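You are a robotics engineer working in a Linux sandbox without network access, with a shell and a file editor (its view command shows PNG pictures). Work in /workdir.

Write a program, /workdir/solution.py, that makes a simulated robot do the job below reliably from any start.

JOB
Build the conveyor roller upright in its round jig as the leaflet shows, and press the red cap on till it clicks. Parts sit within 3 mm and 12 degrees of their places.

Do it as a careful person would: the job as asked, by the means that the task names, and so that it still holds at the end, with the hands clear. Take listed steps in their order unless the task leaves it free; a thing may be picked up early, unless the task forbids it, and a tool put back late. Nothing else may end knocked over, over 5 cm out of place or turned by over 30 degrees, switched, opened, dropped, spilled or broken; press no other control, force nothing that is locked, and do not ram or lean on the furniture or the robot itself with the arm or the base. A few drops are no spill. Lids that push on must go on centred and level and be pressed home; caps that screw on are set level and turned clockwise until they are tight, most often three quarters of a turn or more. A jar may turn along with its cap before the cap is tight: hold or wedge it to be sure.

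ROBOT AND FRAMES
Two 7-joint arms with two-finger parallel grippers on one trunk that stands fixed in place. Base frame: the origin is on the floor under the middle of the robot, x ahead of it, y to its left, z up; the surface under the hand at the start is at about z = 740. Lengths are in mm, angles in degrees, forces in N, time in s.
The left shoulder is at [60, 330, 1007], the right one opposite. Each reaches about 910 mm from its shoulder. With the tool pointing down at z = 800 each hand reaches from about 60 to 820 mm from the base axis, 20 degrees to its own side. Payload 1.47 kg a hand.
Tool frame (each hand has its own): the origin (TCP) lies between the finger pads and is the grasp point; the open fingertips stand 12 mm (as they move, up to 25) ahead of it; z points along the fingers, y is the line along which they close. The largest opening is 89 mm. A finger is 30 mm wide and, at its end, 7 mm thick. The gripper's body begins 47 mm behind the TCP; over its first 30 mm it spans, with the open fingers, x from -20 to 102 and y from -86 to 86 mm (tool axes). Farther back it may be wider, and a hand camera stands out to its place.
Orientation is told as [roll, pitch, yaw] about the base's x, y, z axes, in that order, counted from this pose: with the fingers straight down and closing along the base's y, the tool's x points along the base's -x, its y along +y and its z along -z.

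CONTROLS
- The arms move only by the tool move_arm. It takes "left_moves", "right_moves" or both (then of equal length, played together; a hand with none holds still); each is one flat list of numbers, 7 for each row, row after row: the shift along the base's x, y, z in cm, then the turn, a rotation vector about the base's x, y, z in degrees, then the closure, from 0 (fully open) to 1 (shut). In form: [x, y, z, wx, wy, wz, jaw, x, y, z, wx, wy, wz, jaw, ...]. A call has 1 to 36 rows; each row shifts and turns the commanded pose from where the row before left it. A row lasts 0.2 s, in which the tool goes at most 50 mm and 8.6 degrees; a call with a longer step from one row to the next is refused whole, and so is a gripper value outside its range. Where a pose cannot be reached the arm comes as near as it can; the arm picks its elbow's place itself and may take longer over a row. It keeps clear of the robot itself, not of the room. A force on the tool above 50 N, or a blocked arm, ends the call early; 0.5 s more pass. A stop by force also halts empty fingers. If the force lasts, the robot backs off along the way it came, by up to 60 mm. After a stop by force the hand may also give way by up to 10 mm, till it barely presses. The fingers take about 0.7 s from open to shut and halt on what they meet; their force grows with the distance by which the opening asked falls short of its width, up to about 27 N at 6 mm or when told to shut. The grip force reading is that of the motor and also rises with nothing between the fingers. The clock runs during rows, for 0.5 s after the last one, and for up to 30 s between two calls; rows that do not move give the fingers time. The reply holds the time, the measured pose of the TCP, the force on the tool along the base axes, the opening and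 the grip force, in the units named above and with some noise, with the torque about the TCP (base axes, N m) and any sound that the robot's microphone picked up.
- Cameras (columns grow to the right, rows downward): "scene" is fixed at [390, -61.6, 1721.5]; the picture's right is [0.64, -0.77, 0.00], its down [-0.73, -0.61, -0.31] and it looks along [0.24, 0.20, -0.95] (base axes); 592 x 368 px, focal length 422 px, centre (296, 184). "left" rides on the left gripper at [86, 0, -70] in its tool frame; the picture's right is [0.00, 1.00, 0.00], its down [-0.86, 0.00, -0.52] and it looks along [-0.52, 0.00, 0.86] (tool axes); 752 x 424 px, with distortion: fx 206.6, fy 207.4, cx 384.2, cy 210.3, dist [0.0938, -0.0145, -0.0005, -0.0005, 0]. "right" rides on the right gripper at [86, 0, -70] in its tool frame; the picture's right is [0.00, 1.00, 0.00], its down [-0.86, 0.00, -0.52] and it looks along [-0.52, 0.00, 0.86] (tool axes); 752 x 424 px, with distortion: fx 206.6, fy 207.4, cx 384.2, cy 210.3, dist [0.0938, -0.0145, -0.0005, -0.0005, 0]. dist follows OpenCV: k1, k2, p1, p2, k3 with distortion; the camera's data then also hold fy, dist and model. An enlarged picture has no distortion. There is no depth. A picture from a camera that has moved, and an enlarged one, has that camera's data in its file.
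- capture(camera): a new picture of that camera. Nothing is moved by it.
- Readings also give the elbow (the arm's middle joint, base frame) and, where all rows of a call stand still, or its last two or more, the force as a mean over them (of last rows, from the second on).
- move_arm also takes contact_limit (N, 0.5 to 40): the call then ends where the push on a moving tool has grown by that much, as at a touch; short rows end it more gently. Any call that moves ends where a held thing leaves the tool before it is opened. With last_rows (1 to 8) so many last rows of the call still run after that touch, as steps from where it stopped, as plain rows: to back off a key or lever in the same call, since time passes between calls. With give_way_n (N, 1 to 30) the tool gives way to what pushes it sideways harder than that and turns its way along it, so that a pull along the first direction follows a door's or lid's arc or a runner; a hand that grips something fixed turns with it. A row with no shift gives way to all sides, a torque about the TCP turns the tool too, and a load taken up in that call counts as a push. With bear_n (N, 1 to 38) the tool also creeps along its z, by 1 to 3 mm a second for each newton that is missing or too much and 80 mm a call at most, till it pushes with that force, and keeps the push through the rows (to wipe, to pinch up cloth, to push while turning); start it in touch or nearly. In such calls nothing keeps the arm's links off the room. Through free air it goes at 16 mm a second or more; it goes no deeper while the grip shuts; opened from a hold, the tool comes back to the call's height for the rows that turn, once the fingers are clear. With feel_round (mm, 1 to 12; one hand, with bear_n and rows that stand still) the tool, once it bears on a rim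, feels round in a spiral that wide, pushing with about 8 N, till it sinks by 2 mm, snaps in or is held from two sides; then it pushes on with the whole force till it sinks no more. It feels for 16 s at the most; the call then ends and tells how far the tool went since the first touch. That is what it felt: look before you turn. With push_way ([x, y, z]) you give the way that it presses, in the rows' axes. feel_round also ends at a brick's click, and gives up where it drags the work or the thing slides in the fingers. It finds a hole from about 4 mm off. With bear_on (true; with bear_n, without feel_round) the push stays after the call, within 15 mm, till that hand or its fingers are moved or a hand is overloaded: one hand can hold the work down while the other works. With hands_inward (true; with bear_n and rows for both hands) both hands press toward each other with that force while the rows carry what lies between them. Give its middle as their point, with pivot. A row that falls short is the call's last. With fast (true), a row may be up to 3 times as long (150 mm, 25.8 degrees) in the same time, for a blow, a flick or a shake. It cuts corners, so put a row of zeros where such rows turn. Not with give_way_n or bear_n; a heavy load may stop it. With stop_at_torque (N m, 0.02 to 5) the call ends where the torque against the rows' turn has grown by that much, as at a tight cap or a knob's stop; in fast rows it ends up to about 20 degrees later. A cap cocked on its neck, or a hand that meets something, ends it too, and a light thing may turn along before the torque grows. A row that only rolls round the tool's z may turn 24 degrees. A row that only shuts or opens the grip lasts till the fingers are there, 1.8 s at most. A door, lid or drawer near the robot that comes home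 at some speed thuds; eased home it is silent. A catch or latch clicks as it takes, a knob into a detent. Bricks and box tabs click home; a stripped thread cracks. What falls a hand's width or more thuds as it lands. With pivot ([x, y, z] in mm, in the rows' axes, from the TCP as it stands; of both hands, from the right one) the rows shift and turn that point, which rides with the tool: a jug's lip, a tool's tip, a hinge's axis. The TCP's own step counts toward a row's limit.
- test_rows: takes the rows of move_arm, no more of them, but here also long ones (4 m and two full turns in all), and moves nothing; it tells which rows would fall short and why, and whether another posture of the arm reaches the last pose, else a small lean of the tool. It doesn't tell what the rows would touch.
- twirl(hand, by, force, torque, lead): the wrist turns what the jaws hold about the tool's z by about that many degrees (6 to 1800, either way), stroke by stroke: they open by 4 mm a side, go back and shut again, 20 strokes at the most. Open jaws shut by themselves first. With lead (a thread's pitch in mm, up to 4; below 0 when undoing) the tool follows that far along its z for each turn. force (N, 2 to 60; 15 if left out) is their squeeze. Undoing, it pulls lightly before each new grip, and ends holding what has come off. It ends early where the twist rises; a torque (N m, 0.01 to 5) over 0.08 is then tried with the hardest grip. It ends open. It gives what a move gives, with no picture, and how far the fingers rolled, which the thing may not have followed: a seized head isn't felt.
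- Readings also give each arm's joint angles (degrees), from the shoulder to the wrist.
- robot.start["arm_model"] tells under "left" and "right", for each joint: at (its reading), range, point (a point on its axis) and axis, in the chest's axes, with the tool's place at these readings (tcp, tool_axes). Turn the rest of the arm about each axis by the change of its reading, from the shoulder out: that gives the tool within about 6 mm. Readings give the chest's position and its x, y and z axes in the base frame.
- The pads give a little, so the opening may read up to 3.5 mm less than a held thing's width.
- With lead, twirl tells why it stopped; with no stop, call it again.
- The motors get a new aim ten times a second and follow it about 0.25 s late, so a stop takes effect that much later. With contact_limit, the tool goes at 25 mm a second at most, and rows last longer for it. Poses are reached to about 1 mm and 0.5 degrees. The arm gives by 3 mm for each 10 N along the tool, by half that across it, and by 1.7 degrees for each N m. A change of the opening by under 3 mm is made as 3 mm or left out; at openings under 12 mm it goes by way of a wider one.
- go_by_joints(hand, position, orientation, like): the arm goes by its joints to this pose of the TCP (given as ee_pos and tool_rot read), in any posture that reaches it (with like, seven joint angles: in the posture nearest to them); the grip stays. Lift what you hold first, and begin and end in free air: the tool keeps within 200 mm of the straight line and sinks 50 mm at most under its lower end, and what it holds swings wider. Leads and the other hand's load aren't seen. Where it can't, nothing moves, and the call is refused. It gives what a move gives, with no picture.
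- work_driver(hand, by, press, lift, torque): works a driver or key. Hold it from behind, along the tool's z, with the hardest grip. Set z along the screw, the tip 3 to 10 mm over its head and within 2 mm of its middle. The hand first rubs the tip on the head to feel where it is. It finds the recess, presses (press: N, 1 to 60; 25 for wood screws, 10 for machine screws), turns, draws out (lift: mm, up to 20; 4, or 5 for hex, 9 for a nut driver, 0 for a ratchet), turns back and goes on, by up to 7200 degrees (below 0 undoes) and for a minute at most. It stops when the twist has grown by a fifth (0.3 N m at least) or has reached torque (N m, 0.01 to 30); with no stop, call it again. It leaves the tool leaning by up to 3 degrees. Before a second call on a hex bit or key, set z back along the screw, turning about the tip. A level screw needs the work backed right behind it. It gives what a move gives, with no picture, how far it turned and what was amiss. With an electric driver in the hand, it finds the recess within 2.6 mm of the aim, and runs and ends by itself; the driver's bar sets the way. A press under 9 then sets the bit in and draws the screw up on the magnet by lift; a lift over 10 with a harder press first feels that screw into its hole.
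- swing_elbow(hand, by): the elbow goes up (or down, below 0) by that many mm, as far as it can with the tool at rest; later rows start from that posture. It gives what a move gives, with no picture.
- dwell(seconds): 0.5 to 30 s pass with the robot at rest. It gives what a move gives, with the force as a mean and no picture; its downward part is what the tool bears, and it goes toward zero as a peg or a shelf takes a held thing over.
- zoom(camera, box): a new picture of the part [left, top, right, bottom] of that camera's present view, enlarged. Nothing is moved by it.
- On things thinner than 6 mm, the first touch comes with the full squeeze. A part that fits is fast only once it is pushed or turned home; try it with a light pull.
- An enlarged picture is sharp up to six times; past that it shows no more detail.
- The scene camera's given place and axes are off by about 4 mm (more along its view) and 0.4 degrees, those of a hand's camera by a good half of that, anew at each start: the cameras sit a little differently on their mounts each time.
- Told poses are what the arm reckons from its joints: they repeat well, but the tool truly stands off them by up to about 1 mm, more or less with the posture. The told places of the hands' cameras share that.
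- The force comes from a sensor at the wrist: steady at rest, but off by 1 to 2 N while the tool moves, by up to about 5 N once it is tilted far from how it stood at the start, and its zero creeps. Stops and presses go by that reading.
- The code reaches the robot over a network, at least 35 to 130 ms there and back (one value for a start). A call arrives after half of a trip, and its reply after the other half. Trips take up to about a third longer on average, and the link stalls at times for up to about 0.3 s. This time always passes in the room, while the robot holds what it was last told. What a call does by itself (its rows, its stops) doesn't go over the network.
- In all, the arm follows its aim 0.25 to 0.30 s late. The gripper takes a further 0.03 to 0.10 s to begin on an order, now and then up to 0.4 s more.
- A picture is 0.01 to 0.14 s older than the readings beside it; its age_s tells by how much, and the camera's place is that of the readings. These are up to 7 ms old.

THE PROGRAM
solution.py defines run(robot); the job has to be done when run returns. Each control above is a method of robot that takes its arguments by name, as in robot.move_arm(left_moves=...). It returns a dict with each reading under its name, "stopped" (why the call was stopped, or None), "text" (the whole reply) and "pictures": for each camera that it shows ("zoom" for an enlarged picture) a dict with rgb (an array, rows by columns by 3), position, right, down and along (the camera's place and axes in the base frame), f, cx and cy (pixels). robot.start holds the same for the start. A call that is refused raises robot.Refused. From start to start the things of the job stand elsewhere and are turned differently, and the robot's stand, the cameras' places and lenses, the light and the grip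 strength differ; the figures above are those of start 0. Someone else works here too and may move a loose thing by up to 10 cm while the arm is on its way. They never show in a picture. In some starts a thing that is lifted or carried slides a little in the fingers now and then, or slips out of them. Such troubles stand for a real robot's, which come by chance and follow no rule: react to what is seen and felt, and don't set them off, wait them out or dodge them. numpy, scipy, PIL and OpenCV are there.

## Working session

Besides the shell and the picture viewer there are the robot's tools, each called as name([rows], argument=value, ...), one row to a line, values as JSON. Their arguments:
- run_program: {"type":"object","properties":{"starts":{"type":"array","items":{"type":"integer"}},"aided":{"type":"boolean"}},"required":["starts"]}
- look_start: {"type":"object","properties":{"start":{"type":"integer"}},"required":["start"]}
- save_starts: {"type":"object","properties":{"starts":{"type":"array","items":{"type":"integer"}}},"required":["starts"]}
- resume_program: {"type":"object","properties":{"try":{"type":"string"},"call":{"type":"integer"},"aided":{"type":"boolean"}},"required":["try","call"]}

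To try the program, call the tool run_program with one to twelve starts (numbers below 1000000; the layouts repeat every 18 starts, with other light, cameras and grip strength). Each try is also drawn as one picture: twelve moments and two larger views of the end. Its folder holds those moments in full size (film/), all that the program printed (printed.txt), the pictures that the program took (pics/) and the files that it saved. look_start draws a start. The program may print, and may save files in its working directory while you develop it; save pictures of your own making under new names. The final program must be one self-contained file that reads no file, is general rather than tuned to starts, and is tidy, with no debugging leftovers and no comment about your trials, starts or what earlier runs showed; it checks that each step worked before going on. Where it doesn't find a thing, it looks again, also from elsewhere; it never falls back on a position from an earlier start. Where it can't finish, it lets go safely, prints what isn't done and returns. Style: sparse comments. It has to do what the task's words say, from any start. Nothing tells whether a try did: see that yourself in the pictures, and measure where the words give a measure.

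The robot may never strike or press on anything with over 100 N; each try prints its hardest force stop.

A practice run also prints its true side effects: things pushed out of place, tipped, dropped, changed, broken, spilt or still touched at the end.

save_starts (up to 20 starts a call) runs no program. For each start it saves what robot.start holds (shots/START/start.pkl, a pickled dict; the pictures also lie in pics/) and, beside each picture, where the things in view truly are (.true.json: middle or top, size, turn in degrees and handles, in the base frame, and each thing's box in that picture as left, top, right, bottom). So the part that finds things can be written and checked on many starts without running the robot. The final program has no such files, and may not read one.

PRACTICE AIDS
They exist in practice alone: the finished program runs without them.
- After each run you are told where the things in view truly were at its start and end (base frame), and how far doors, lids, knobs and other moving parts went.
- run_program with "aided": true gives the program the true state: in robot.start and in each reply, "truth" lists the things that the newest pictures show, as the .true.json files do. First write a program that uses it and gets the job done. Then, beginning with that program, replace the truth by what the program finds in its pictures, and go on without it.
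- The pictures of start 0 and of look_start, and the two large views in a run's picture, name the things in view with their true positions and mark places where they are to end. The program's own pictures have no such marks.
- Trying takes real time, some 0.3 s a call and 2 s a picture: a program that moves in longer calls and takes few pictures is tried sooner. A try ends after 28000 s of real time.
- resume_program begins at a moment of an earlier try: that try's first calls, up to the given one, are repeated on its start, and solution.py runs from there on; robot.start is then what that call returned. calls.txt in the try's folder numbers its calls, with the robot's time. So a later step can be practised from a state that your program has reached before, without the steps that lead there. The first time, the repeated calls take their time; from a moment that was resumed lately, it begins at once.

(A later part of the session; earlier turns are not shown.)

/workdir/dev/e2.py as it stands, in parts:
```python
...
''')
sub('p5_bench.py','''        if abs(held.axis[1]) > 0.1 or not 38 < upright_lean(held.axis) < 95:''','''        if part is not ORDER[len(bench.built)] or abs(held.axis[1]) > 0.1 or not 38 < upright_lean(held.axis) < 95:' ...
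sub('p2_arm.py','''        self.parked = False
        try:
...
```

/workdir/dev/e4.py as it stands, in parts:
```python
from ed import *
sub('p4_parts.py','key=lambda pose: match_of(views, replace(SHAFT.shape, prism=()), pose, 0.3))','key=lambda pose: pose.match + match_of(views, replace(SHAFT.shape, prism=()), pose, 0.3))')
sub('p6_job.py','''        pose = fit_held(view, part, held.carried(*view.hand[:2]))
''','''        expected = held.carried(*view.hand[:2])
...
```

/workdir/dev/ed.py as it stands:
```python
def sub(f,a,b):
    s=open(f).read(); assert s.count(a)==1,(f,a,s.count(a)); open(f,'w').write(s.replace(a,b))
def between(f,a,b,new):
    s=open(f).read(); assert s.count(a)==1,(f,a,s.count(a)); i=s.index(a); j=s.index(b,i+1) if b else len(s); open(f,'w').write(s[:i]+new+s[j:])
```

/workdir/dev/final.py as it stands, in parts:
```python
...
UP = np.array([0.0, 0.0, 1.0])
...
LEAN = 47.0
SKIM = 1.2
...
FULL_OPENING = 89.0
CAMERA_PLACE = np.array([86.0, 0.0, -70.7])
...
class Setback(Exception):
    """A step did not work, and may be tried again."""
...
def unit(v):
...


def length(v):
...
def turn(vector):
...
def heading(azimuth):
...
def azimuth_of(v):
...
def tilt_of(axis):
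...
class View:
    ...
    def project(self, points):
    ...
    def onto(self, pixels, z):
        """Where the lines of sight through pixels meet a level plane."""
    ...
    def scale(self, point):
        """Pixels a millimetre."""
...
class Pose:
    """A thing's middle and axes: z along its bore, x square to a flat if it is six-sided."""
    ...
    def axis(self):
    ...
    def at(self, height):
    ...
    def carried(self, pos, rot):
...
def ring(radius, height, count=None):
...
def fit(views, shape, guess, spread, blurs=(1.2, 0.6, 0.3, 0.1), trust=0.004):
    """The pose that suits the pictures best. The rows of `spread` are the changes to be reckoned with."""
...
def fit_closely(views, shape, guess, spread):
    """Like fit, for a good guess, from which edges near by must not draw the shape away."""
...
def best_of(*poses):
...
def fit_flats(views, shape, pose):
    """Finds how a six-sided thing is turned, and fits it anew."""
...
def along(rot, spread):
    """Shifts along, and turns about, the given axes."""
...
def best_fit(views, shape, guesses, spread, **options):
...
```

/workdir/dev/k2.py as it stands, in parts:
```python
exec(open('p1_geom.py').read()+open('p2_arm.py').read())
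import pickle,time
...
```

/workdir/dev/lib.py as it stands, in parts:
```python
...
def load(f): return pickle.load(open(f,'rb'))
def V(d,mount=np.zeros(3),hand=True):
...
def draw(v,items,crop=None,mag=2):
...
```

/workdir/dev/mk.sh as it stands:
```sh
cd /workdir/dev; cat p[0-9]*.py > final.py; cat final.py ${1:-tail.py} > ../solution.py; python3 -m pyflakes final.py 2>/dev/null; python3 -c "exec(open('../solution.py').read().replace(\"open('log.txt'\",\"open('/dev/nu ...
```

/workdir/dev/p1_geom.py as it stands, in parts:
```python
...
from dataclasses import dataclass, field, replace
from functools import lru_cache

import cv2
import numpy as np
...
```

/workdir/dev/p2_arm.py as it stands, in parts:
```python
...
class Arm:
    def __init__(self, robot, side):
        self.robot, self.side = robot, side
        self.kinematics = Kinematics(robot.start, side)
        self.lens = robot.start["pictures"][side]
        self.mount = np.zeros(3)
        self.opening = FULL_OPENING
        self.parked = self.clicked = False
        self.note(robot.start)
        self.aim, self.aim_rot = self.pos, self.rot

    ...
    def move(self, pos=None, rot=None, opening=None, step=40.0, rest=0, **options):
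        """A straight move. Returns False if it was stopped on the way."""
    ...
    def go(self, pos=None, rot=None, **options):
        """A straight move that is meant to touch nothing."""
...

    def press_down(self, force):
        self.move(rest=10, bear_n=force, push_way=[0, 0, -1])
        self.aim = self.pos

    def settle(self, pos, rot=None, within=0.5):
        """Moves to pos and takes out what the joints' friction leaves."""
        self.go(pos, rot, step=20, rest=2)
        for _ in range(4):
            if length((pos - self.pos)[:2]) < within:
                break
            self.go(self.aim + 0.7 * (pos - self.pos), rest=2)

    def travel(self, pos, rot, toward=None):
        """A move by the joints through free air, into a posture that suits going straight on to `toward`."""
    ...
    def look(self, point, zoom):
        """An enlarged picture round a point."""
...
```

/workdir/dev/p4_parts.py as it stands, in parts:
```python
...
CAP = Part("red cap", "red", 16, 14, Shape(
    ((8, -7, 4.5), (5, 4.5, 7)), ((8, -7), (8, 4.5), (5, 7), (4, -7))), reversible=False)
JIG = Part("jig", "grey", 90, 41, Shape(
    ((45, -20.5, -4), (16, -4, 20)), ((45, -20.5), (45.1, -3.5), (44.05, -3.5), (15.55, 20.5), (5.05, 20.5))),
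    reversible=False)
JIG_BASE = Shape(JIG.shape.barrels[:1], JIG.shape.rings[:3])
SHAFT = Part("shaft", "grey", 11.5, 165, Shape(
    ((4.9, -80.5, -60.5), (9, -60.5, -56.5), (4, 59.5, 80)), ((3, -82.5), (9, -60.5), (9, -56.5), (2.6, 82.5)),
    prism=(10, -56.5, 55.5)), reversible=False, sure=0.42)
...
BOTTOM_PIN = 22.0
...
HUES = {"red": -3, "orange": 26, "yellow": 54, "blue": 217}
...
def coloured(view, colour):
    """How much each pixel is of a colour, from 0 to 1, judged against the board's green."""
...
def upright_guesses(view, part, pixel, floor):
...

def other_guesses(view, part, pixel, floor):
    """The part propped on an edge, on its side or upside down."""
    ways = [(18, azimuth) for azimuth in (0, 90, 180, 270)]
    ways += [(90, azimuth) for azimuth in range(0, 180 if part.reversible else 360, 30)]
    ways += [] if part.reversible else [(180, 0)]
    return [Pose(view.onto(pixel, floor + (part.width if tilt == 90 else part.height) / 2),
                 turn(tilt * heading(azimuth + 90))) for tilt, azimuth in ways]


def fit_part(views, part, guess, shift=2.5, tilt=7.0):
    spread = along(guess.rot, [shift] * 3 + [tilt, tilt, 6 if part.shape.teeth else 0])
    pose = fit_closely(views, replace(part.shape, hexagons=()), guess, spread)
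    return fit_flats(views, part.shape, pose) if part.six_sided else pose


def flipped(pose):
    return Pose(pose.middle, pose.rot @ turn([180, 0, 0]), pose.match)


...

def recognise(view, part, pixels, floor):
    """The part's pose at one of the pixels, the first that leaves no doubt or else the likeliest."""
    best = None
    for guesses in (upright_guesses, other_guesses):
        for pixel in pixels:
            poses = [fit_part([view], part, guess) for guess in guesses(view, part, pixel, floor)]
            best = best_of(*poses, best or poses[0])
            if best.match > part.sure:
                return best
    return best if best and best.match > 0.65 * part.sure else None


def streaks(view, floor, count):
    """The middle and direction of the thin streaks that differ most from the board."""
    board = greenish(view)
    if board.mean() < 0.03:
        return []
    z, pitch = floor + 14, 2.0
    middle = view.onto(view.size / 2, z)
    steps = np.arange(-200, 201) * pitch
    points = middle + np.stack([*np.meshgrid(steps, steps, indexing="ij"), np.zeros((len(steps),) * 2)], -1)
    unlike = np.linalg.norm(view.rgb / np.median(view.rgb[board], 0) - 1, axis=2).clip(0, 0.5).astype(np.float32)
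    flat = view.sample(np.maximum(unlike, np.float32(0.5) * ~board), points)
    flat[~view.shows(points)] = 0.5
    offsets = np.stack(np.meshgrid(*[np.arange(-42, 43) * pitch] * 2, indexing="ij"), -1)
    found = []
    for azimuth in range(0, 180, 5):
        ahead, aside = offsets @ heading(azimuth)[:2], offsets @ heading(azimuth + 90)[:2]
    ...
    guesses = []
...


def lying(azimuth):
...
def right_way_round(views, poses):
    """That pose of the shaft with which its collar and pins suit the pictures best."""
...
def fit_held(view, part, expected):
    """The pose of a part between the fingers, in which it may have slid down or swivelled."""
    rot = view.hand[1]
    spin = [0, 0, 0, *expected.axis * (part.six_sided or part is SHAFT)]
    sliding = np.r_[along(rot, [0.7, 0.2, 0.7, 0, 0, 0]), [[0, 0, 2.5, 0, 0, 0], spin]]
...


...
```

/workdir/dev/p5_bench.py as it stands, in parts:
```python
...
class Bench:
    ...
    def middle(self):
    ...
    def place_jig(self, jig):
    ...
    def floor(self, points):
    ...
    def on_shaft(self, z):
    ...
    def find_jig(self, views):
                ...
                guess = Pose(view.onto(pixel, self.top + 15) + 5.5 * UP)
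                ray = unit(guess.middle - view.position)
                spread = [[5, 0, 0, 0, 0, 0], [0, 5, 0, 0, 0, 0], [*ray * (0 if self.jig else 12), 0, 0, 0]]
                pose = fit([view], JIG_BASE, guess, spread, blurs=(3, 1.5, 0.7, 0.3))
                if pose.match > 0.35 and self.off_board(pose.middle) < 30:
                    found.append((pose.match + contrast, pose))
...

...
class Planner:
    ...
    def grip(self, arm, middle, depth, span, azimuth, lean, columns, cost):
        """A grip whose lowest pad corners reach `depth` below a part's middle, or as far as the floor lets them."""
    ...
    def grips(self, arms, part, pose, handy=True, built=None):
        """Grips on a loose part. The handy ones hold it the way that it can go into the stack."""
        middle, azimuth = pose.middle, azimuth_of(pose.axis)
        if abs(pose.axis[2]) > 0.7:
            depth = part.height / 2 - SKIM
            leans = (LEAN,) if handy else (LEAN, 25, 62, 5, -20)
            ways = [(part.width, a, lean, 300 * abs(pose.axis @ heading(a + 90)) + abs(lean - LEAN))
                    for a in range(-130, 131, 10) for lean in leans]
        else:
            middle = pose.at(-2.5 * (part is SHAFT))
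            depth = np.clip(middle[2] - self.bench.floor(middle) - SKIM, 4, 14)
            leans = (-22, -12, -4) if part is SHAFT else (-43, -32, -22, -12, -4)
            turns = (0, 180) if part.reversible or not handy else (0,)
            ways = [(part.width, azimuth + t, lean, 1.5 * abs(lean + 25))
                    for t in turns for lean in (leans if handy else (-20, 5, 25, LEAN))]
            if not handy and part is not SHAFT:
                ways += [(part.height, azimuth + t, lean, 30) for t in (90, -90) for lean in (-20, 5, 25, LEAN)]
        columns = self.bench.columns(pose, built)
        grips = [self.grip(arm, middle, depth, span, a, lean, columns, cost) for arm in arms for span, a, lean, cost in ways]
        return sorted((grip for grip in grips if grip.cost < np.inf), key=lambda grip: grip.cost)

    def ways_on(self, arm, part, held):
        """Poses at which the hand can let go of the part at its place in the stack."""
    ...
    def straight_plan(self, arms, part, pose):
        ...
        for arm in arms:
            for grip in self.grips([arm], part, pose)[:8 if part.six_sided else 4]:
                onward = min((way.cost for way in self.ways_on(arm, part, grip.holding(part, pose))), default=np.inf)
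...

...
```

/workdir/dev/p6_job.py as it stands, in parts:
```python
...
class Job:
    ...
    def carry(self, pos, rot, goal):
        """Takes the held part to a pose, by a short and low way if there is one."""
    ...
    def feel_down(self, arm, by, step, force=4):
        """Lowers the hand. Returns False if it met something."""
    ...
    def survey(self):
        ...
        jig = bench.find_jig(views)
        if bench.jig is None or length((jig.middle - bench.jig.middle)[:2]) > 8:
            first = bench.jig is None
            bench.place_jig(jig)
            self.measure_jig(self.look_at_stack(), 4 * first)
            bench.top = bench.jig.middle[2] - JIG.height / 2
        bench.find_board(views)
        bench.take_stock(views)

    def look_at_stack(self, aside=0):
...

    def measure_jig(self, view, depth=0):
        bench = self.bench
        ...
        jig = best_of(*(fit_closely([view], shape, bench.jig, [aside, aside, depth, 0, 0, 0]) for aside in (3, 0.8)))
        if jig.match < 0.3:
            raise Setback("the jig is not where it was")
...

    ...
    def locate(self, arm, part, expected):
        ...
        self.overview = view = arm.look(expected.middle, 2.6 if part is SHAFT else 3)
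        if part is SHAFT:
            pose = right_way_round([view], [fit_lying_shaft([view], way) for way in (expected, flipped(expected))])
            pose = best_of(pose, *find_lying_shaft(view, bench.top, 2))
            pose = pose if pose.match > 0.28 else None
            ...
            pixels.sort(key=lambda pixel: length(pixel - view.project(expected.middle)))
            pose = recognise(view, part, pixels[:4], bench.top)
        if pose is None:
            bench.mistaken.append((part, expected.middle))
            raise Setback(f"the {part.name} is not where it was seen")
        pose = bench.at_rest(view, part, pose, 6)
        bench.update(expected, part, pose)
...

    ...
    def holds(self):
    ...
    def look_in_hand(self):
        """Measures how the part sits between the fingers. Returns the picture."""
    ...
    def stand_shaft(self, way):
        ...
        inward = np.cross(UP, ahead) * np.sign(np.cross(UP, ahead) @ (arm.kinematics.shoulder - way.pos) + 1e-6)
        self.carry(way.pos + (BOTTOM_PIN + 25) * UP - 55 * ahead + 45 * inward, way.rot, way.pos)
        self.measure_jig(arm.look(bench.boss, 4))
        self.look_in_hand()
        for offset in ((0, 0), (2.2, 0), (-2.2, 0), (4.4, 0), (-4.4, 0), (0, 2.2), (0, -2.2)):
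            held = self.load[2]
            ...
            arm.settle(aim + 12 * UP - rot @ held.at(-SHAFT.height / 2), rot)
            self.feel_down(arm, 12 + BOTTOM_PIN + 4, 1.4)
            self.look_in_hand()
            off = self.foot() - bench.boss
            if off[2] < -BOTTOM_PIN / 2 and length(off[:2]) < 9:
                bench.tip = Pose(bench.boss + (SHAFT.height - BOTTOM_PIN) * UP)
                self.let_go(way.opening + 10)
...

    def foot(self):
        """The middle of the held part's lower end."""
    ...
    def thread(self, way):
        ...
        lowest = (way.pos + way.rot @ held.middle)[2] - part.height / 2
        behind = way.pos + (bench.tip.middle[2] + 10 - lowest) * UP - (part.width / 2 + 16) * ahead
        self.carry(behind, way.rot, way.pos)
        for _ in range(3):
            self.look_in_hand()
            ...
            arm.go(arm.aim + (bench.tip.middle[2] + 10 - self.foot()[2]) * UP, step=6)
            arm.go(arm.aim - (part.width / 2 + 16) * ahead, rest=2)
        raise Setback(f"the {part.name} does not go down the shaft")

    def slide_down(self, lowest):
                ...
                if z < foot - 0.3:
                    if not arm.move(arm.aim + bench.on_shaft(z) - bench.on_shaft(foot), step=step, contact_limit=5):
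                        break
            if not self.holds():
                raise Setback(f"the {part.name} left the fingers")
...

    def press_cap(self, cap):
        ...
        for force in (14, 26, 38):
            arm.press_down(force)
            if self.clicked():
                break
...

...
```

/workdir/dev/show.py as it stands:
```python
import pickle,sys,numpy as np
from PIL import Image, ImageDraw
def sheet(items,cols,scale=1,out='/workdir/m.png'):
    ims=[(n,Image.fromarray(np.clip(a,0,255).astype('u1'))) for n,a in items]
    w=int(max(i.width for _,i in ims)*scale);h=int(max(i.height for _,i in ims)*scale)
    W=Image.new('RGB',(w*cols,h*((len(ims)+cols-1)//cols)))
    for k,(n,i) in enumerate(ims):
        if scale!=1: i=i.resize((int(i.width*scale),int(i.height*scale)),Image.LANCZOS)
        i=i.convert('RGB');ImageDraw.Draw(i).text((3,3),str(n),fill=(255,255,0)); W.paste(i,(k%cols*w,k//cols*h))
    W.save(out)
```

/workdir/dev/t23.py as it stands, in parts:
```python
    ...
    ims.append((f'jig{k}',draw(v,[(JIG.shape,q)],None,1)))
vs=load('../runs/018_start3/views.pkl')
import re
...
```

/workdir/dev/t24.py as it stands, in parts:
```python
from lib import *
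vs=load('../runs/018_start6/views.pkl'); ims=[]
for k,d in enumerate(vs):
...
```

View /workdir/m.png

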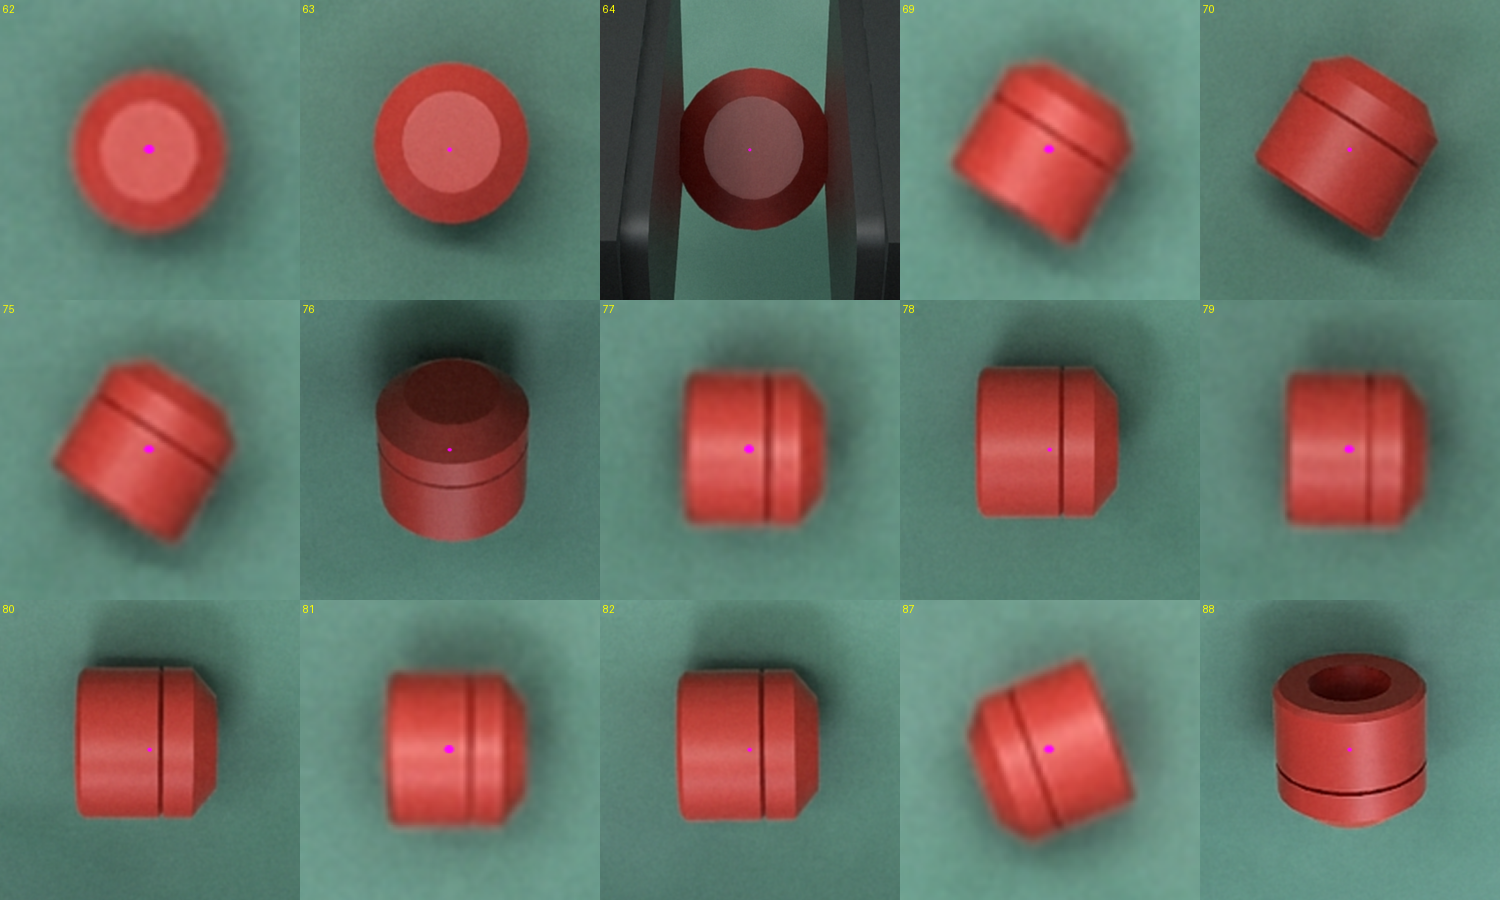

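```bash
cd /workdir/dev; cat > e5.py <<'E'
from ed import *
sub('p4_parts.py','((8, -7), (8, 4.5), (5, 7), (4, -7))), reversible=False)','((7.8, -6.9), (8, 1.3), (8, 1.7), (8, 4.5), (5, 7), (4.2, -7))), reversible=False)')
# shaft in the hand: flats or corners against the pads
sub('p4_parts.py','''    rot = view.hand[1]
    spin =''','''    _, rot, opening = view.hand
    if part is SHAFT:
        across = unit(np.cross(rot[:, 1], expected.axis))
        square = np.column_stack([across, np.cross(expected.axis, across), expected.axis])
        expected = replace(expected, rot=square @ turn(UP * (30 if opening < 10.6 else 0)))
    spin =''')
# pressing
between('p2_arm.py','    def press_down(','    def settle(','''    def press_down(self, force, rows=6):
        """Bears straight down with a force. Returns how far the hand sank."""
        before = self.pos[2]
        self.move(rest=rows - 1, bear_n=float(np.clip(force + self.unloaded, 1, 38)), push_way=[0, 0, -1])
        self.aim = self.pos
        return before - self.pos[2]

''')
sub('p2_arm.py','''            self.go(self.aim + 0.7 * (pos - self.pos), rest=2)
''','''            self.go(self.aim + 0.7 * (pos - self.pos), rest=2)
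        self.unloaded = self.force[2]
''')
sub('p2_arm.py','''        self.opening = FULL_OPENING
        self.parked''','''        self.opening, self.unloaded = FULL_OPENING, 0.0
        self.parked''')
sub('p6_job.py','arm.press_down(force)\n','arm.press_down(force, 11)\n')
sub('p6_job.py','''        self.carry(way.pos + (BOTTOM_PIN + 25) * UP - 55 * ahead + 45 * inward, way.rot, way.pos)
''','''        self.carry(way.pos + (BOTTOM_PIN + 25) * UP - 35 * ahead + 100 * inward, way.rot, way.pos)
''')
sub('p6_job.py','''        for offset in ((0, 0), (2.2, 0), (-2.2, 0), (4.4, 0), (-4.4, 0), (0, 2.2), (0, -2.2)):''','''        for offset in ((0, 0), (2, 0), (-2, 0), (0, 2), (0, -2), (4, 0), (-4, 0)):''')
sub('p6_job.py','''            self.feel_down(arm, 12 + BOTTOM_PIN + 4, 1.4)
            self.look_in_hand()
            off = self.foot() - bench.boss
            if off[2] < -BOTTOM_PIN / 2 and length(off[:2]) < 9:
''','''            if self.feel_down(arm, 12 + BOTTOM_PIN + 6, 1.4):
                arm.go(arm.aim + 45 * UP, step=10)
                raise Setback("the shaft missed the jig")
            for _ in range(4):
                if arm.press_down(6) < 2:
                    break
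            self.look_in_hand()
            off = self.foot() - bench.boss
            if abs(off[2] + BOTTOM_PIN) < 6 and length(off[:2]) < 7:
''')
sub('p6_job.py','''                    if not arm.move(arm.aim + bench.on_shaft(z) - bench.on_shaft(foot), step=step, contact_limit=5):
                        break
''','''                    free = arm.move(arm.aim + bench.on_shaft(z) - bench.on_shaft(foot), step=step, contact_limit=5)
                    if not free and (self.foot()[2] < lowest + 8 or not self.holds() or arm.press_down(5, 3) < 2):
                        break
''')
# the jig's height
sub('p5_bench.py','''                ray = unit(guess.middle - view.position)
                spread = [[5, 0, 0, 0, 0, 0], [0, 5, 0, 0, 0, 0], [*ray * (0 if self.jig else 12), 0, 0, 0]]
                pose = fit([view], JIG_BASE, guess, spread, blurs=(3, 1.5, 0.7, 0.3))
                if pose.match > 0.35 and''','''                pose = fit([view], JIG_BASE, guess, [5, 5, 0, 0, 0, 0], blurs=(3, 1.5, 0.7, 0.3))
                if pose.match > 0.28 and''')
sub('p6_job.py','''        if bench.jig is None or length((jig.middle - bench.jig.middle)[:2]) > 8:
            first = bench.jig is None
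            bench.place_jig(jig)
            self.measure_jig(self.look_at_stack(), 4 * first)
            bench.top = bench.jig.middle[2] - JIG.height / 2
''','''        if bench.jig is None:
            self.gauge_jig(jig)
        elif length((jig.middle - bench.jig.middle)[:2]) > 8:
            known = bench.jig
            bench.place_jig(jig)
            try:
                self.measure_jig(self.look_at_stack())
            except Setback:
                bench.place_jig(known)
''')
between('p6_job.py','    def measure_jig(','        if jig.match < 0.3','''    def gauge_jig(self, rough):
        """Measures the jig from right above, and by its size in the picture the height of the board."""
        bench = self.bench
        bench.jig = rough
        try:
            view = self.look_at_stack()
        finally:
            bench.jig = None
        guesses = [Pose(view.onto(view.project(rough.middle), rough.middle[2] + rise)) for rise in range(-16, 17, 8)]
        jig = best_fit([view], JIG.shape, guesses, [5, 5, 3, 0, 0, 0], blurs=(2.5, 1.2, 0.6, 0.3))
        jig = fit_closely([view], JIG.shape, jig, [1, 1, 4, 0, 0, 0])
        if jig.match < 0.55:
            raise Setback("the jig is not seen well")
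        bench.jig, bench.top = jig, jig.middle[2] - JIG.height / 2

    def measure_jig(self, view):
        bench = self.bench
        shape = JIG_BASE if bench.tip else JIG.shape
        jig = best_of(*(fit_closely([view], shape, bench.jig, [aside, aside, 0, 0, 0, 0]) for aside in (3, 0.8)))
''')
# closer look in doubt
sub('p6_job.py','''            pose = recognise(view, part, pixels[:4], bench.top)
''','''            pose = recognise(view, part, pixels[:4], bench.top)
            if pose and (pose.match < part.sure or tilt_of(pose.axis) > 6):
                view = arm.look(pose.middle, 6 if part.width < 30 else 4.5)
                pose = recognise(view, part, [view.project(pose.middle)], bench.top)
''')
sub('p6_job.py','''        if part is SHAFT:
            pose = right_way_round([view], [pose, fit_held(view, part, replace(flipped(expected), match=0.0))])
''','''        if not part.reversible:
            poses = pose, fit_held(view, part, replace(flipped(expected), match=0.0))
            pose = right_way_round([view], poses) if part is SHAFT else best_of(*poses)
''')
# side grips flush with the part's foot
between('p5_bench.py','''        middle, azimuth = pose.middle, azimuth_of(pose.axis)''','''        return sorted((grip for grip in grips''','''        middle, azimuth = pose.middle, azimuth_of(pose.axis)
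        if abs(pose.axis[2]) > 0.7:
            depth = part.height / 2 - SKIM
            leans = (LEAN,) if handy else (LEAN, 25, 62, 5, -20)
            ways = [(part.width, a, lean, 0, 300 * abs(pose.axis @ heading(a + 90)) + abs(lean - LEAN))
                    for a in range(-130, 131, 10) for lean in leans]
        else:
            depth = np.clip(middle[2] - self.bench.floor(middle) - SKIM, 4, 14)
            turns = (0, 180) if part.reversible or not handy else (0,)
            leans = (-22, -12, -4) if handy else (-20, 5, 25, LEAN)
            ways = [(part.width, azimuth + t, lean, 0, 1.5 * abs(lean + 25)) for t in turns for lean in leans]
            if part is not SHAFT and handy:
                flush = [(part.width, azimuth + t, -4, 16 - part.height / 2, 35) for t in turns]
                ways = flush if part is CAP else ways + flush
            elif part is not SHAFT:
                ways += [(part.height, azimuth + t, lean, 0, 80) for t in (90, -90) for lean in leans]
        columns = self.bench.columns(pose, built)
        grips = [self.grip(arm, middle + shift * heading(a), depth, span, a, lean, columns, cost)
                 for arm in arms for span, a, lean, shift, cost in ways]
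''')
sub('p5_bench.py','[:8 if part.six_sided else 4]','[:8]')
# look past the held part at the tip
sub('p6_job.py','''        behind = way.pos + (bench.tip.middle[2] + 10 - lowest) * UP - (part.width / 2 + 16) * ahead
        self.carry(behind, way.rot, way.pos)
''','''        sight = way.rot @ (held.at(part.height / 2) - CAMERA_PLACE) + part.width / 2 * ahead
        back = part.width / 2 + max(16, (part.height + (40 if part.six_sided else 18)) * (sight @ ahead) / -sight[2])
        self.carry(way.pos + (bench.tip.middle[2] + 10 - lowest) * UP - back * ahead, way.rot, way.pos)
''')
sub('p6_job.py','''            arm.go(arm.aim - (part.width / 2 + 16) * ahead, rest=2)''','''            arm.go(arm.aim - back * ahead, rest=2)''')
E
python3 e5.py; sh mk.sh; cat > t25.py <<'E'
from lib import *
vs=load('../runs/018_start6/views.pkl')
for k in (62,63,69,70,75,76,77,78,81,82,87,88):
    d=vs[k]; t=[x for x in d['truth'] or [] if 'cap' in x['name']][0]
    v=V(d); c=np.array(t['centre'],float); px=v.project(c)
    ps=[fit_part([v],CAP,g) for g in upright_guesses(v,CAP,px,746)+other_guesses(v,CAP,px,746)]
    b=best_of(*ps); o=[p for p in ps if p.axis@b.axis<0.8]; o=best_of(*o)
    print(k,t['yaw'],t.get('tilt'),f'best {b.match:.2f} tilt {tilt_of(b.axis):.0f} az {azimuth_of(b.axis):.0f} d {b.middle-c} | next {o.match:.2f} tilt {tilt_of(o.axis):.0f} az {azimuth_of(o.axis):.0f}')
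v=V(vs[64]); h=Pose(np.array([-10.8,0,20.7]),turn([0,133,0]),1).carried(*v.hand[:2]); print(h.axis,fit_held(v,CAP,h).match,fit_held(v,CAP,replace(flipped(h),match=0)).match)
vs=load('../runs/018_start3/views.pkl')
for k in (9,25):
    v=V(vs[k]); t=[x for x in vs[k]['truth'] if 'shaft' in x['name']][0]
    h=Pose(np.array(t['centre'])+[0,1.5,1.5],lying(-90 if k==9 else -100),1.0); p=fit_held(v,SHAFT,h); print(k,v.hand[2],p.middle-t['centre'],tilt_of(p.axis),t['tilt'],p.match)
E
python3 t25.py
```

```text
62 162.0 0 best 0.94 tilt 3 az 54 d [-0.44 -0.3   0.34] | next 0.84 tilt 177 az 29
63 162.0 0 best 0.94 tilt 2 az 37 d [ 0.56 -0.16  0.99] | next 0.65 tilt 177 az 106
69 -102.0 90 best 0.53 tilt 6 az 170 d [ 0.69  0.19 -0.61] | next 0.51 tilt 177 az 58
70 -102.0 90 best 0.45 tilt 91 az 168 d [-4.51  1.32 -2.85] | next 0.43 tilt 92 az -12
75 -102.0 90 best 0.54 tilt 7 az 160 d [ 0.91 -0.05  0.61] | next 0.51 tilt 178 az -122
76 -102.0 90 best 0.66 tilt 90 az -12 d [ 0.57 -0.45 -0.75] | next 0.56 tilt 151 az 165
77 -140.0 90 best 0.55 tilt 22 az 90 d [ 0.88 -1.12 -0.15] | next 0.54 tilt 124 az -63
78 -140.0 90 best 0.55 tilt 93 az -52 d [1.92 2.32 3.53] | next 0.46 tilt 90 az 129
81 20.0 90 best 0.53 tilt 25 az 83 d [ 0.61 -1.76 -0.17] | next 0.50 tilt 116 az 115
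82 20.0 90 best 0.56 tilt 93 az -72 d [2.67 1.41 3.82] | next 0.44 tilt 41 az 76
87 51.0 90 best 0.53 tilt 6 az -66 d [-0.73  0.31 -0.39] | next 0.48 tilt 116 az -41
88 51.0 90 best 0.62 tilt 89 az 141 d [ 1.18 -1.25  2.07] | next 0.45 tilt 177 az 131
[0. 0. 1.] 0.8240440684960822 0.49695252687718877
9 11.2 [-0.77 -0.3  -1.21] 90.31374211359281 90 0.5454894764552647
25 10.0 [-0.35 -0.69 -0.76] 91.80977749552387 92 0.4501682451738366
```

```bash
cd /workdir/dev; cat > e6.py <<'E'
from ed import *
between('p4_parts.py','def other_guesses(','def flipped(','''def other_guesses(view, part, pixel, floor):
    """The part propped on an edge, on its side or upside down."""
    ways = [(18, azimuth) for azimuth in (0, 90, 180, 270)]
    ways += [(90, azimuth) for azimuth in range(0, 180 if part.reversible else 360, 30)]
    ways += [] if part.reversible else [(180, 0)]
    return [Pose(view.onto(pixel, floor + (part.width if tilt == 90 else part.height) / 2),
                 turn(tilt * heading(azimuth + 90))) for tilt, azimuth in ways]


def fit_part(views, part, guess, shift=2.5, tilt=7.0):
    spread = along(guess.rot, [shift] * 3 + [tilt, tilt, 6 if part.shape.teeth else 0])
    if abs(guess.axis[2]) < 0.1:
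        spread = spread * [1, 1, 0.3, 0.2, 0.2, 1.3]
    pose = fit_closely(views, replace(part.shape, hexagons=()), guess, spread)
    return fit_flats(views, part.shape, pose) if part.six_sided else pose


''')
between('p4_parts.py','def recognise(','def streaks(','''def overlap(view, part, pose, patch):
    """How well the part's silhouette and a patch of pixels cover each other, from 0 to 1."""
    points = np.concatenate([ring(*r)[:, 0] for r in part.shape.rings]) @ pose.rot.T + pose.middle
    hull = cv2.convexHull(np.int32(16 * view.project(points).clip(-9000, 9000)))
    silhouette = cv2.fillConvexPoly(np.zeros(patch.shape, np.uint8), hull, 1, shift=4) > 0
    return (silhouette & patch).sum() / max((silhouette | patch).sum(), 1)


def patch_at(view, part, pixel, floor):
    """The pixels of a smooth, plainly coloured part."""
    if part.colour not in HUES or part.shape.teeth:
        return None
    rows, columns = np.indices(view.rgb.shape[:2])
    near = np.hypot(columns - pixel[0], rows - pixel[1]) < 1.2 * part.width * view.scale(view.onto(pixel, floor))
    points = cv2.findNonZero(np.uint8(ndimage.binary_opening(coloured(view, part.colour) & near, iterations=2)))
    return None if points is None else cv2.fillConvexPoly(np.zeros(near.shape, np.uint8), cv2.convexHull(points), 1) > 0


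def recognise(view, part, pixels, floor):
    """The part's pose at one of the pixels, the first that leaves no doubt or else the likeliest."""
    found = []
    for guesses in (upright_guesses, other_guesses):
        for pixel in pixels:
            patch = patch_at(view, part, pixel, floor)
            for guess in guesses(view, part, pixel, floor):
                pose = fit_part([view], part, guess)
                misfit = 0 if patch is None else np.clip(0.95 - overlap(view, part, pose, patch), 0, 0.15)
                found.append((pose.match - 3 * misfit, pose))
            if max(merit for merit, _ in found) > part.sure and (part.reversible or guesses is other_guesses):
                break
        else:
            continue
        break
    _, best = max(found, key=lambda entry: entry[0], default=(0, None))
    return best if best and best.match > 0.65 * part.sure else None


''')
E
python3 e6.py; cat > t25.py <<'E'
from lib import *
vs=load('../runs/018_start6/views.pkl'); ims=[]
for k in (62,63,69,70,75,76,77,78,81,82,87,88):
    d=vs[k]; t=[x for x in d['truth'] or [] if 'cap' in x['name']][0]
    v=V(d); c=np.array(t['centre'],float); px=v.project(c); pa=patch_at(v,CAP,px,746)
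    ps=[fit_part([v],CAP,g) for g in upright_guesses(v,CAP,px,746)+other_guesses(v,CAP,px,746)]
    for p in ps: p.o=overlap(v,CAP,p,pa)
    key=lambda p:p.match-3*np.clip(.95-p.o,0,.15)
    b=max(ps,key=key); o=max([p for p in ps if p.axis@b.axis<0.8],key=key)
    print(k,t['yaw'],t.get('tilt'),f'best {b.match:.2f}/{b.o:.2f} tilt {tilt_of(b.axis):.0f} az {azimuth_of(b.axis):.0f} d {b.middle-c} | next {o.match:.2f}/{o.o:.2f} tilt {tilt_of(o.axis):.0f} az {azimuth_of(o.axis):.0f}')
    ims.append((str(k),draw(v,[(CAP.shape,b)],14,4)))
sheet(ims[2:],5,1)
E
python3 t25.py
```

```text
62 162.0 0 best 0.94/0.98 tilt 3 az 54 d [-0.44 -0.3   0.34] | next 0.84/0.97 tilt 177 az 29
63 162.0 0 best 0.94/0.98 tilt 2 az 37 d [ 0.56 -0.16  0.99] | next 0.65/0.98 tilt 177 az 106
69 -102.0 90 best 0.53/0.90 tilt 2 az 170 d [ 0.32  0.26 -0.1 ] | next 0.51/0.89 tilt 177 az 58
70 -102.0 90 best 0.41/0.95 tilt 93 az -12 d [0.56 0.25 0.45] | next 0.37/0.85 tilt 162 az -10
75 -102.0 90 best 0.54/0.88 tilt 7 az 160 d [ 0.91 -0.05  0.61] | next 0.51/0.88 tilt 178 az -122
76 -102.0 90 best 0.66/0.95 tilt 90 az -12 d [ 0.9  -0.54 -0.35] | next 0.56/0.34 tilt 151 az 165
77 -140.0 90 best 0.51/0.89 tilt 171 az -138 d [ 0.25 -0.6  -2.25] | next 0.51/0.89 tilt 18 az 38
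78 -140.0 90 best 0.46/0.93 tilt 93 az -53 d [0.45 1.34 0.47] | next 0.39/0.85 tilt 160 az -148
81 20.0 90 best 0.50/0.90 tilt 17 az 22 d [-0.15 -1.07 -0.16] | next 0.48/0.90 tilt 173 az -160
82 20.0 90 best 0.45/0.94 tilt 93 az -73 d [0.73 0.92 0.81] | next 0.44/0.84 tilt 161 az -169
87 51.0 90 best 0.49/0.91 tilt 5 az -112 d [-0.39  0.3  -0.07] | next 0.33/0.92 tilt 91 az 138
88 51.0 90 best 0.61/0.97 tilt 91 az 140 d [ 0.74 -0.83  0.93] | next 0.45/0.91 tilt 177 az 131
```

View /workdir/m.png

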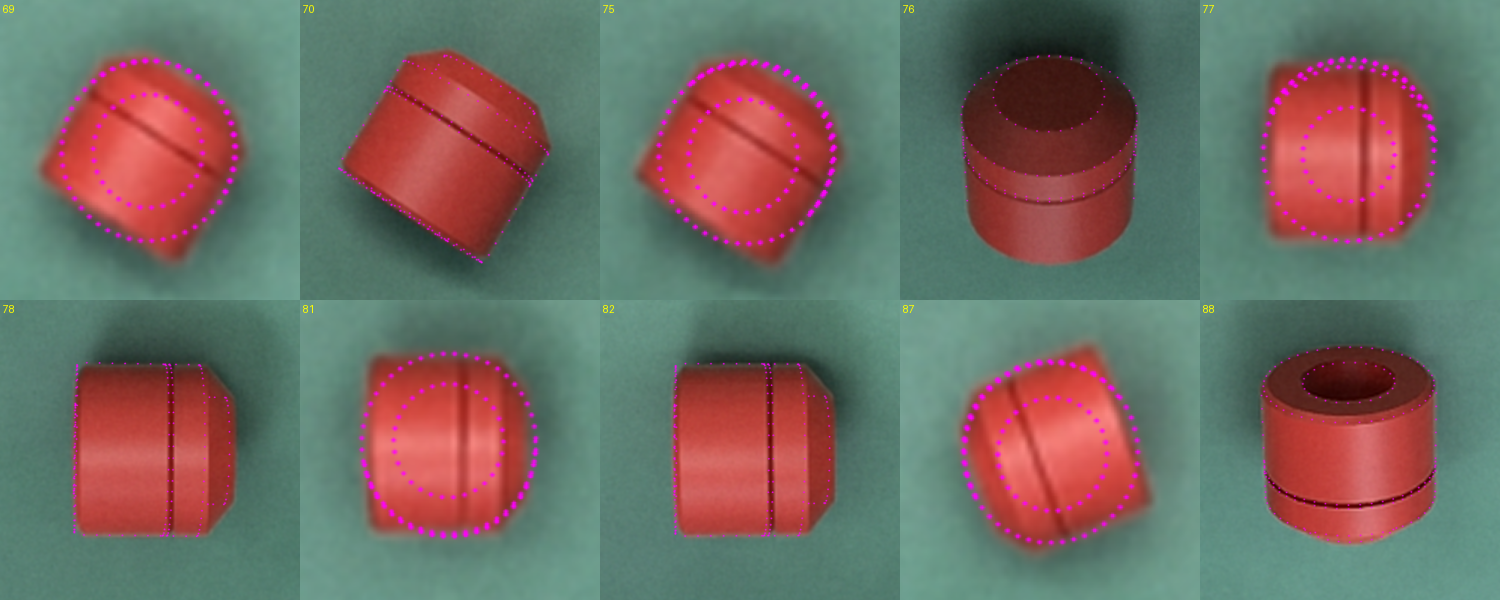

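```bash
cd /workdir/dev; cat > e7.py <<'E'
from ed import *
sub('p4_parts.py','(8, 1.3), (8, 1.7), ','')
between('p4_parts.py','    found = []\n    for guesses in (upright_guesses','    return best if best and best.match > 0.65','''    best, top = None, -1.0
    rounds = [(upright_guesses,), (other_guesses,)] if part.reversible else [(upright_guesses, other_guesses)]
    for kinds, pixel in product(rounds, pixels):
        patch = patch_at(view, part, pixel, floor)
        for guess in (guess for guesses in kinds for guess in guesses(view, part, pixel, floor)):
            pose = fit_part([view], part, guess)
            merit = pose.match - (0 if patch is None else 3 * np.clip(0.96 - overlap(view, part, pose, patch), 0, 0.15))
            if merit > top:
                best, top = pose, merit
        if top > part.sure:
            break
''')
sub('p1_geom.py','from functools import lru_cache\n','from functools import lru_cache\nfrom itertools import product\n')
E
python3 e7.py; python3 t25.py; sh mk.sh
```

```text
62 162.0 0 best 0.92/0.97 tilt 1 az -20 d [-0.31 -0.1   0.67] | next 0.78/0.96 tilt 177 az 31
63 162.0 0 best 0.94/0.99 tilt 0 az 1 d [ 0.68 -0.08  0.95] | next 0.63/0.99 tilt 180 az -39
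69 -102.0 90 best 0.52/0.94 tilt 91 az -12 d [-0.11  0.37  0.12] | next 0.42/0.89 tilt 3 az 162
70 -102.0 90 best 0.53/0.93 tilt 90 az -12 d [ 1.27  0.08 -0.44] | next 0.59/0.72 tilt 89 az 168
75 -102.0 90 best 0.55/0.94 tilt 92 az -12 d [0.03 0.06 0.15] | next 0.52/0.86 tilt 165 az -12
76 -102.0 90 best 0.73/0.95 tilt 90 az -12 d [ 0.17 -0.38 -1.2 ] | next 0.61/0.96 tilt 92 az 168
77 -140.0 90 best 0.60/0.93 tilt 92 az -51 d [ 0.23 -0.14  0.18] | next 0.52/0.85 tilt 162 az -91
78 -140.0 90 best 0.59/0.95 tilt 94 az -53 d [0.84 1.5  1.32] | next 0.35/0.88 tilt 1 az -99
81 20.0 90 best 0.56/0.92 tilt 91 az -71 d [ 0.28 -0.47  0.13] | next 0.50/0.87 tilt 162 az -103
82 20.0 90 best 0.61/0.93 tilt 91 az -71 d [ 0.16 -0.08 -1.01] | next 0.35/0.88 tilt 91 az 110
87 51.0 90 best 0.54/0.94 tilt 91 az 141 d [-0.37 -0.17  0.16] | next 0.50/0.88 tilt 165 az 140
88 51.0 90 best 0.63/0.97 tilt 91 az 141 d [ 0.9  -0.98  1.53] | next 0.53/0.96 tilt 91 az -39
```

run_program(starts=[1,5,6,7], aided=true)

```text
start 1: the program ran to its end; ended at 529 s after 355 calls; force stops 0; side effects: roller bush is still touched; picture: runs/022_start1/film.png
truly, at the start (base frame, mm): round roller jig middle [639.0, -45.0, 766.0], turned 152.0 degrees; six-sided roller shaft middle [550.0, -11.0, 767.0], turned -91.0 degrees; black conveyor wheel middle [550.0, 131.0, 753.0], turned -56.0 degrees; long white spacer middle [669.0, 67.0, 764.0], turned -69.0 degrees; black conveyor wheel middle [754.0, -117.0, 753.0], turned 164.0 degrees; short blue spacer middle [462.0, -164.0, 751.0], turned 98.0 degrees; black conveyor wheel middle [583.0, 238.0, 753.0], turned 104.0 degrees; orange drive gear middle [573.0, -178.0, 754.0], turned 97.0 degrees; yellow bearing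 bush middle [469.0, -238.0, 751.0], turned -107.0 degrees; red retaining cap middle [477.0, 49.0, 753.0], turned 65.0 degrees; roller kit board middle [625.0, -10.0, 754.0], turned -90.0 degrees
truly, at the end (base frame, mm): round roller jig middle [639.0, -45.0, 766.0], turned 152.0 degrees; six-sided roller shaft middle [639.0, -45.0, 847.0], turned -33.0 degrees; black conveyor wheel middle [639.0, -45.0, 848.0], turned -94.0 degrees; long white spacer middle [640.0, -45.0, 823.0], turned -79.0 degrees; black conveyor wheel middle [639.0, -45.0, 798.0], turned 145.0 degrees; short blue spacer middle [639.0, -45.0, 866.0], turned 107.0 degrees; black conveyor wheel middle [639.0, -45.0, 884.0], turned 85.0 degrees; orange drive gear middle [639.0, -45.0, 899.0], turned 88.0 degrees; yellow bearing bush middle [467.0, -237.0, 994.0], turned -107.0 degrees; red retaining cap middle [477.0, 49.0, 753.0], turned 65.0 degrees; roller kit board middle [625.0, -10.0, 754.0], turned -90.0 degrees; plate cassette middle [90.0, 610.0, 979.0], turned -90.0 degrees
Setback: the right arm finds no way to [ 646.   78. 1014.].
Setback: the right arm finds no way to [ 646.   78. 1014.].
Setback: the right arm finds no way to [ 646.   78. 1014.].
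Setback: the right arm finds no way to [ 646.   78. 1014.].
Setback: the right arm finds no way to [ 646.   78. 1014.].
Setback: the right arm finds no way to [ 646.   78. 1014.].
Setback: the right arm finds no way to [ 646.   78. 1014.].
Setback: the right arm finds no way to [ 646.   78. 1014.].
Setback: the right arm finds no way to [ 646.   78. 1014.].
Setback: the right arm finds no way to [ 646.   78. 1014.].
Not done: yellow bush, red cap.
Setback: the right arm finds no way to [ 646.   78. 1014.].
Setback: the right arm finds no way to [ 350. -290. 1100.].

start 5: the program ran to its end; ended at 650 s after 395 calls; force stops 0; side effects: none; picture: runs/022_start5/film.png
truly, at the start (base frame, mm): round roller jig middle [650.0, 49.0, 766.0], turned 96.0 degrees; six-sided roller shaft middle [550.0, -11.0, 767.0], turned -95.0 degrees; black conveyor wheel middle [487.0, 180.0, 753.0], turned 52.0 degrees; long white spacer middle [512.0, -106.0, 764.0], turned -169.0 degrees; black conveyor wheel middle [614.0, 185.0, 753.0], turned -13.0 degrees; short blue spacer middle [714.0, -145.0, 757.0], turned 63.0 degrees; black conveyor wheel middle [621.0, 276.0, 753.0], turned 139.0 degrees; orange drive gear middle [607.0, -299.0, 754.0], turned 164.0 degrees; yellow bearing bush middle [746.0, -43.0, 753.0], turned -58.0 degrees; red retaining cap middle [549.0, -216.0, 753.0], turned 50.0 degrees; roller kit board middle [625.0, -10.0, 754.0], turned -90.0 degrees
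truly, at the end (base frame, mm): round roller jig middle [650.0, 49.0, 766.0], turned 96.0 degrees; six-sided roller shaft middle [650.0, 49.0, 847.0], turned 32.0 degrees; black conveyor wheel middle [651.0, 49.0, 848.0], turned 33.0 degrees; long white spacer middle [651.0, 49.0, 823.0], turned -167.0 degrees; black conveyor wheel middle [650.0, 49.0, 798.0], turned -27.0 degrees; short blue spacer middle [651.0, 49.0, 866.0], turned 73.0 degrees; black conveyor wheel middle [651.0, 49.0, 884.0], turned 92.0 degrees; orange drive gear middle [651.0, 49.0, 899.0], turned -148.0 degrees; yellow bearing bush middle [651.0, 49.0, 914.0], turned -49.0 degrees; red retaining cap middle [650.0, 49.0, 929.0], turned 71.0 degrees

start 6: the program ran to its end; ended at 625 s after 375 calls; force stops 0; side effects: none; picture: runs/022_start6/film.png
truly, at the start (base frame, mm): round roller jig middle [664.0, 53.0, 766.0], turned -66.0 degrees; six-sided roller shaft middle [550.0, -11.0, 767.0], turned -100.0 degrees; black conveyor wheel middle [673.0, 177.0, 753.0], turned -7.0 degrees; long white spacer middle [718.0, -93.0, 764.0], turned 88.0 degrees; black conveyor wheel middle [550.0, 259.0, 753.0], turned 7.0 degrees; short blue spacer middle [639.0, -179.0, 757.0], turned 113.0 degrees; black conveyor wheel middle [493.0, -44.0, 753.0], turned -140.0 degrees; orange drive gear middle [478.0, -228.0, 754.0], turned 116.0 degrees; yellow bearing bush middle [495.0, -168.0, 753.0], turned 83.0 degrees; red retaining cap middle [577.0, -223.0, 753.0], turned 162.0 degrees; roller kit board middle [625.0, -10.0, 754.0], turned -90.0 degrees
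truly, at the end (base frame, mm): round roller jig middle [664.0, 53.0, 766.0], turned -66.0 degrees; six-sided roller shaft middle [664.0, 53.0, 847.0], turned -22.0 degrees; black conveyor wheel middle [664.0, 53.0, 798.0], turned -23.0 degrees; long white spacer middle [664.0, 53.0, 823.0], turned 96.0 degrees; black conveyor wheel middle [664.0, 53.0, 884.0], turned -20.0 degrees; short blue spacer middle [664.0, 52.0, 866.0], turned 127.0 degrees; black conveyor wheel middle [664.0, 53.0, 848.0], turned -147.0 degrees; orange drive gear middle [664.0, 53.0, 899.0], turned 157.0 degrees; yellow bearing bush middle [664.0, 53.0, 914.0], turned 96.0 degrees; red retaining cap middle [664.0, 53.0, 929.0], turned -175.0 degrees

start 7: the program ran to its end; ended at 627 s after 361 calls; force stops 0; side effects: none; picture: runs/022_start7/film.png
truly, at the start (base frame, mm): round roller jig middle [678.0, -71.0, 766.0], turned 178.0 degrees; six-sided roller shaft middle [600.0, -11.0, 767.0], turned -87.0 degrees; black conveyor wheel middle [626.0, 310.0, 753.0], turned -121.0 degrees; long white spacer middle [794.0, -201.0, 764.0], turned -176.0 degrees; black conveyor wheel middle [732.0, 109.0, 753.0], turned -54.0 degrees; short blue spacer middle [790.0, -79.0, 757.0], turned 140.0 degrees; black conveyor wheel middle [559.0, 229.0, 753.0], turned 25.0 degrees; orange drive gear middle [778.0, -260.0, 754.0], turned 156.0 degrees; yellow bearing bush middle [559.0, -76.0, 753.0], turned -57.0 degrees; red retaining cap middle [754.0, -94.0, 753.0], turned 179.0 degrees; roller kit board middle [675.0, -10.0, 754.0], turned -90.0 degrees
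truly, at the end (base frame, mm): round roller jig middle [678.0, -71.0, 766.0], turned 178.0 degrees; six-sided roller shaft middle [678.0, -71.0, 847.0], turned -30.0 degrees; black conveyor wheel middle [678.0, -71.0, 884.0], turned -151.0 degrees; long white spacer middle [679.0, -71.0, 823.0], turned -166.0 degrees; black conveyor wheel middle [679.0, -71.0, 798.0], turned -90.0 degrees; short blue spacer middle [678.0, -71.0, 866.0], turned 98.0 degrees; black conveyor wheel middle [678.0, -71.0, 848.0], turned 30.0 degrees; orange drive gear middle [678.0, -71.0, 899.0], turned 149.0 degrees; yellow bearing bush middle [679.0, -71.0, 914.0], turned -69.0 degrees; red retaining cap middle [678.0, -71.0, 929.0], turned 120.0 degrees
```

```bash
cd /workdir/dev; grep -v $'^\t' ../runs/022_start1/log.txt | awk '/add yellow/{f=1} f' | sed 's/Pose//; s/  */ /g' | cut -c1-170 | head -18; tail -62 ../runs/022_start1/calls.txt | head -24 | cut -c1-200 | tr '\n' ';'
```

```text
 495.2 563 add yellow bush False
 495.2 563 approach yellow bush ([466.7, -236.6, 752.7] tilt 15.3@173 spin 60.0 m 0.63)
 495.2 563 plan -> Reach(right [459.0, -238.0, 775.0] az 10 lean 47 cost 29) 
 495.2 563 come_over right [459.2, -237.9, 775.0] R
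 499.3 571 locate -> ([469.2, -237.6, 751.6] tilt 23.5@180 spin 60.0 m 0.81) 
 499.3 571 plan -> Reach(right [462.0, -238.0, 774.0] az 360 lean 47 cost 23) 
 499.3 571 come_over right [461.6, -237.6, 773.8] R
 504.9 574 approach -> [([469.2, -237.6, 751.6] tilt 23.5@180 spin 60.0 m 0.81), Reach(right [462.0, -238.0, 774.0] az 360 lean 47 cost 23)] 
 504.9 574 pick yellow bush ([469.2, -237.6, 751.6] tilt 23.5@180 spin 60.0 m 0.81) Reach(right [462.0, -238.0, 774.0] az 360 lean 47 cost 23)
 508.1 577 refine -> ([469.0, -237.7, 751.2] tilt 23.8@-179 spin 60.0 m 0.80) 
 520.5 591 pick -> ([469.0, -237.7, 751.2] tilt 23.8@-179 spin 60.0 m 0.80) 
 520.5 591 put_aside
 520.5 591 way_down -> Reach(right [646.0, 78.0, 776.0] az 30 lean 23 cost 6) 
 520.5 591 come_over right [645.9, 77.6, 811.4] R
 523.9 597 come_over !! Setback('the right arm finds no way to [ 646. 78. 1014.]') 
 523.9 597 free_hands
 523.9 597 put_aside
 523.9 597 way_down -> Reach(right [646.0, 78.0, 776.0] az 30 lean 23 cost 6) 
246 424.5 s move_arm;247 426.1 s move_arm;248 427.9 s move_arm;249 429.1 s move_arm;250 430.6 s move_arm;251 432.0 s move_arm;252 433.0 s move_arm;253 435.3 s go_by_joints;254 436.8 s move_arm;255 436.8 s zoom;256 439.9 s go_by_joints;257 443.5 s go_by_joints;258 444.7 s move_arm;259 444.8 s zoom;260 450.0 s go_by_joints;261 450.8 s move_arm;262 453.3 s move_arm;263 453.3 s zoom;264 454.8 s move_arm;265 456.0 s move_arm;266 458.9 s move_arm;267 461.5 s move_arm;268 462.4 s move_arm;269 463.6 s move_arm;
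```

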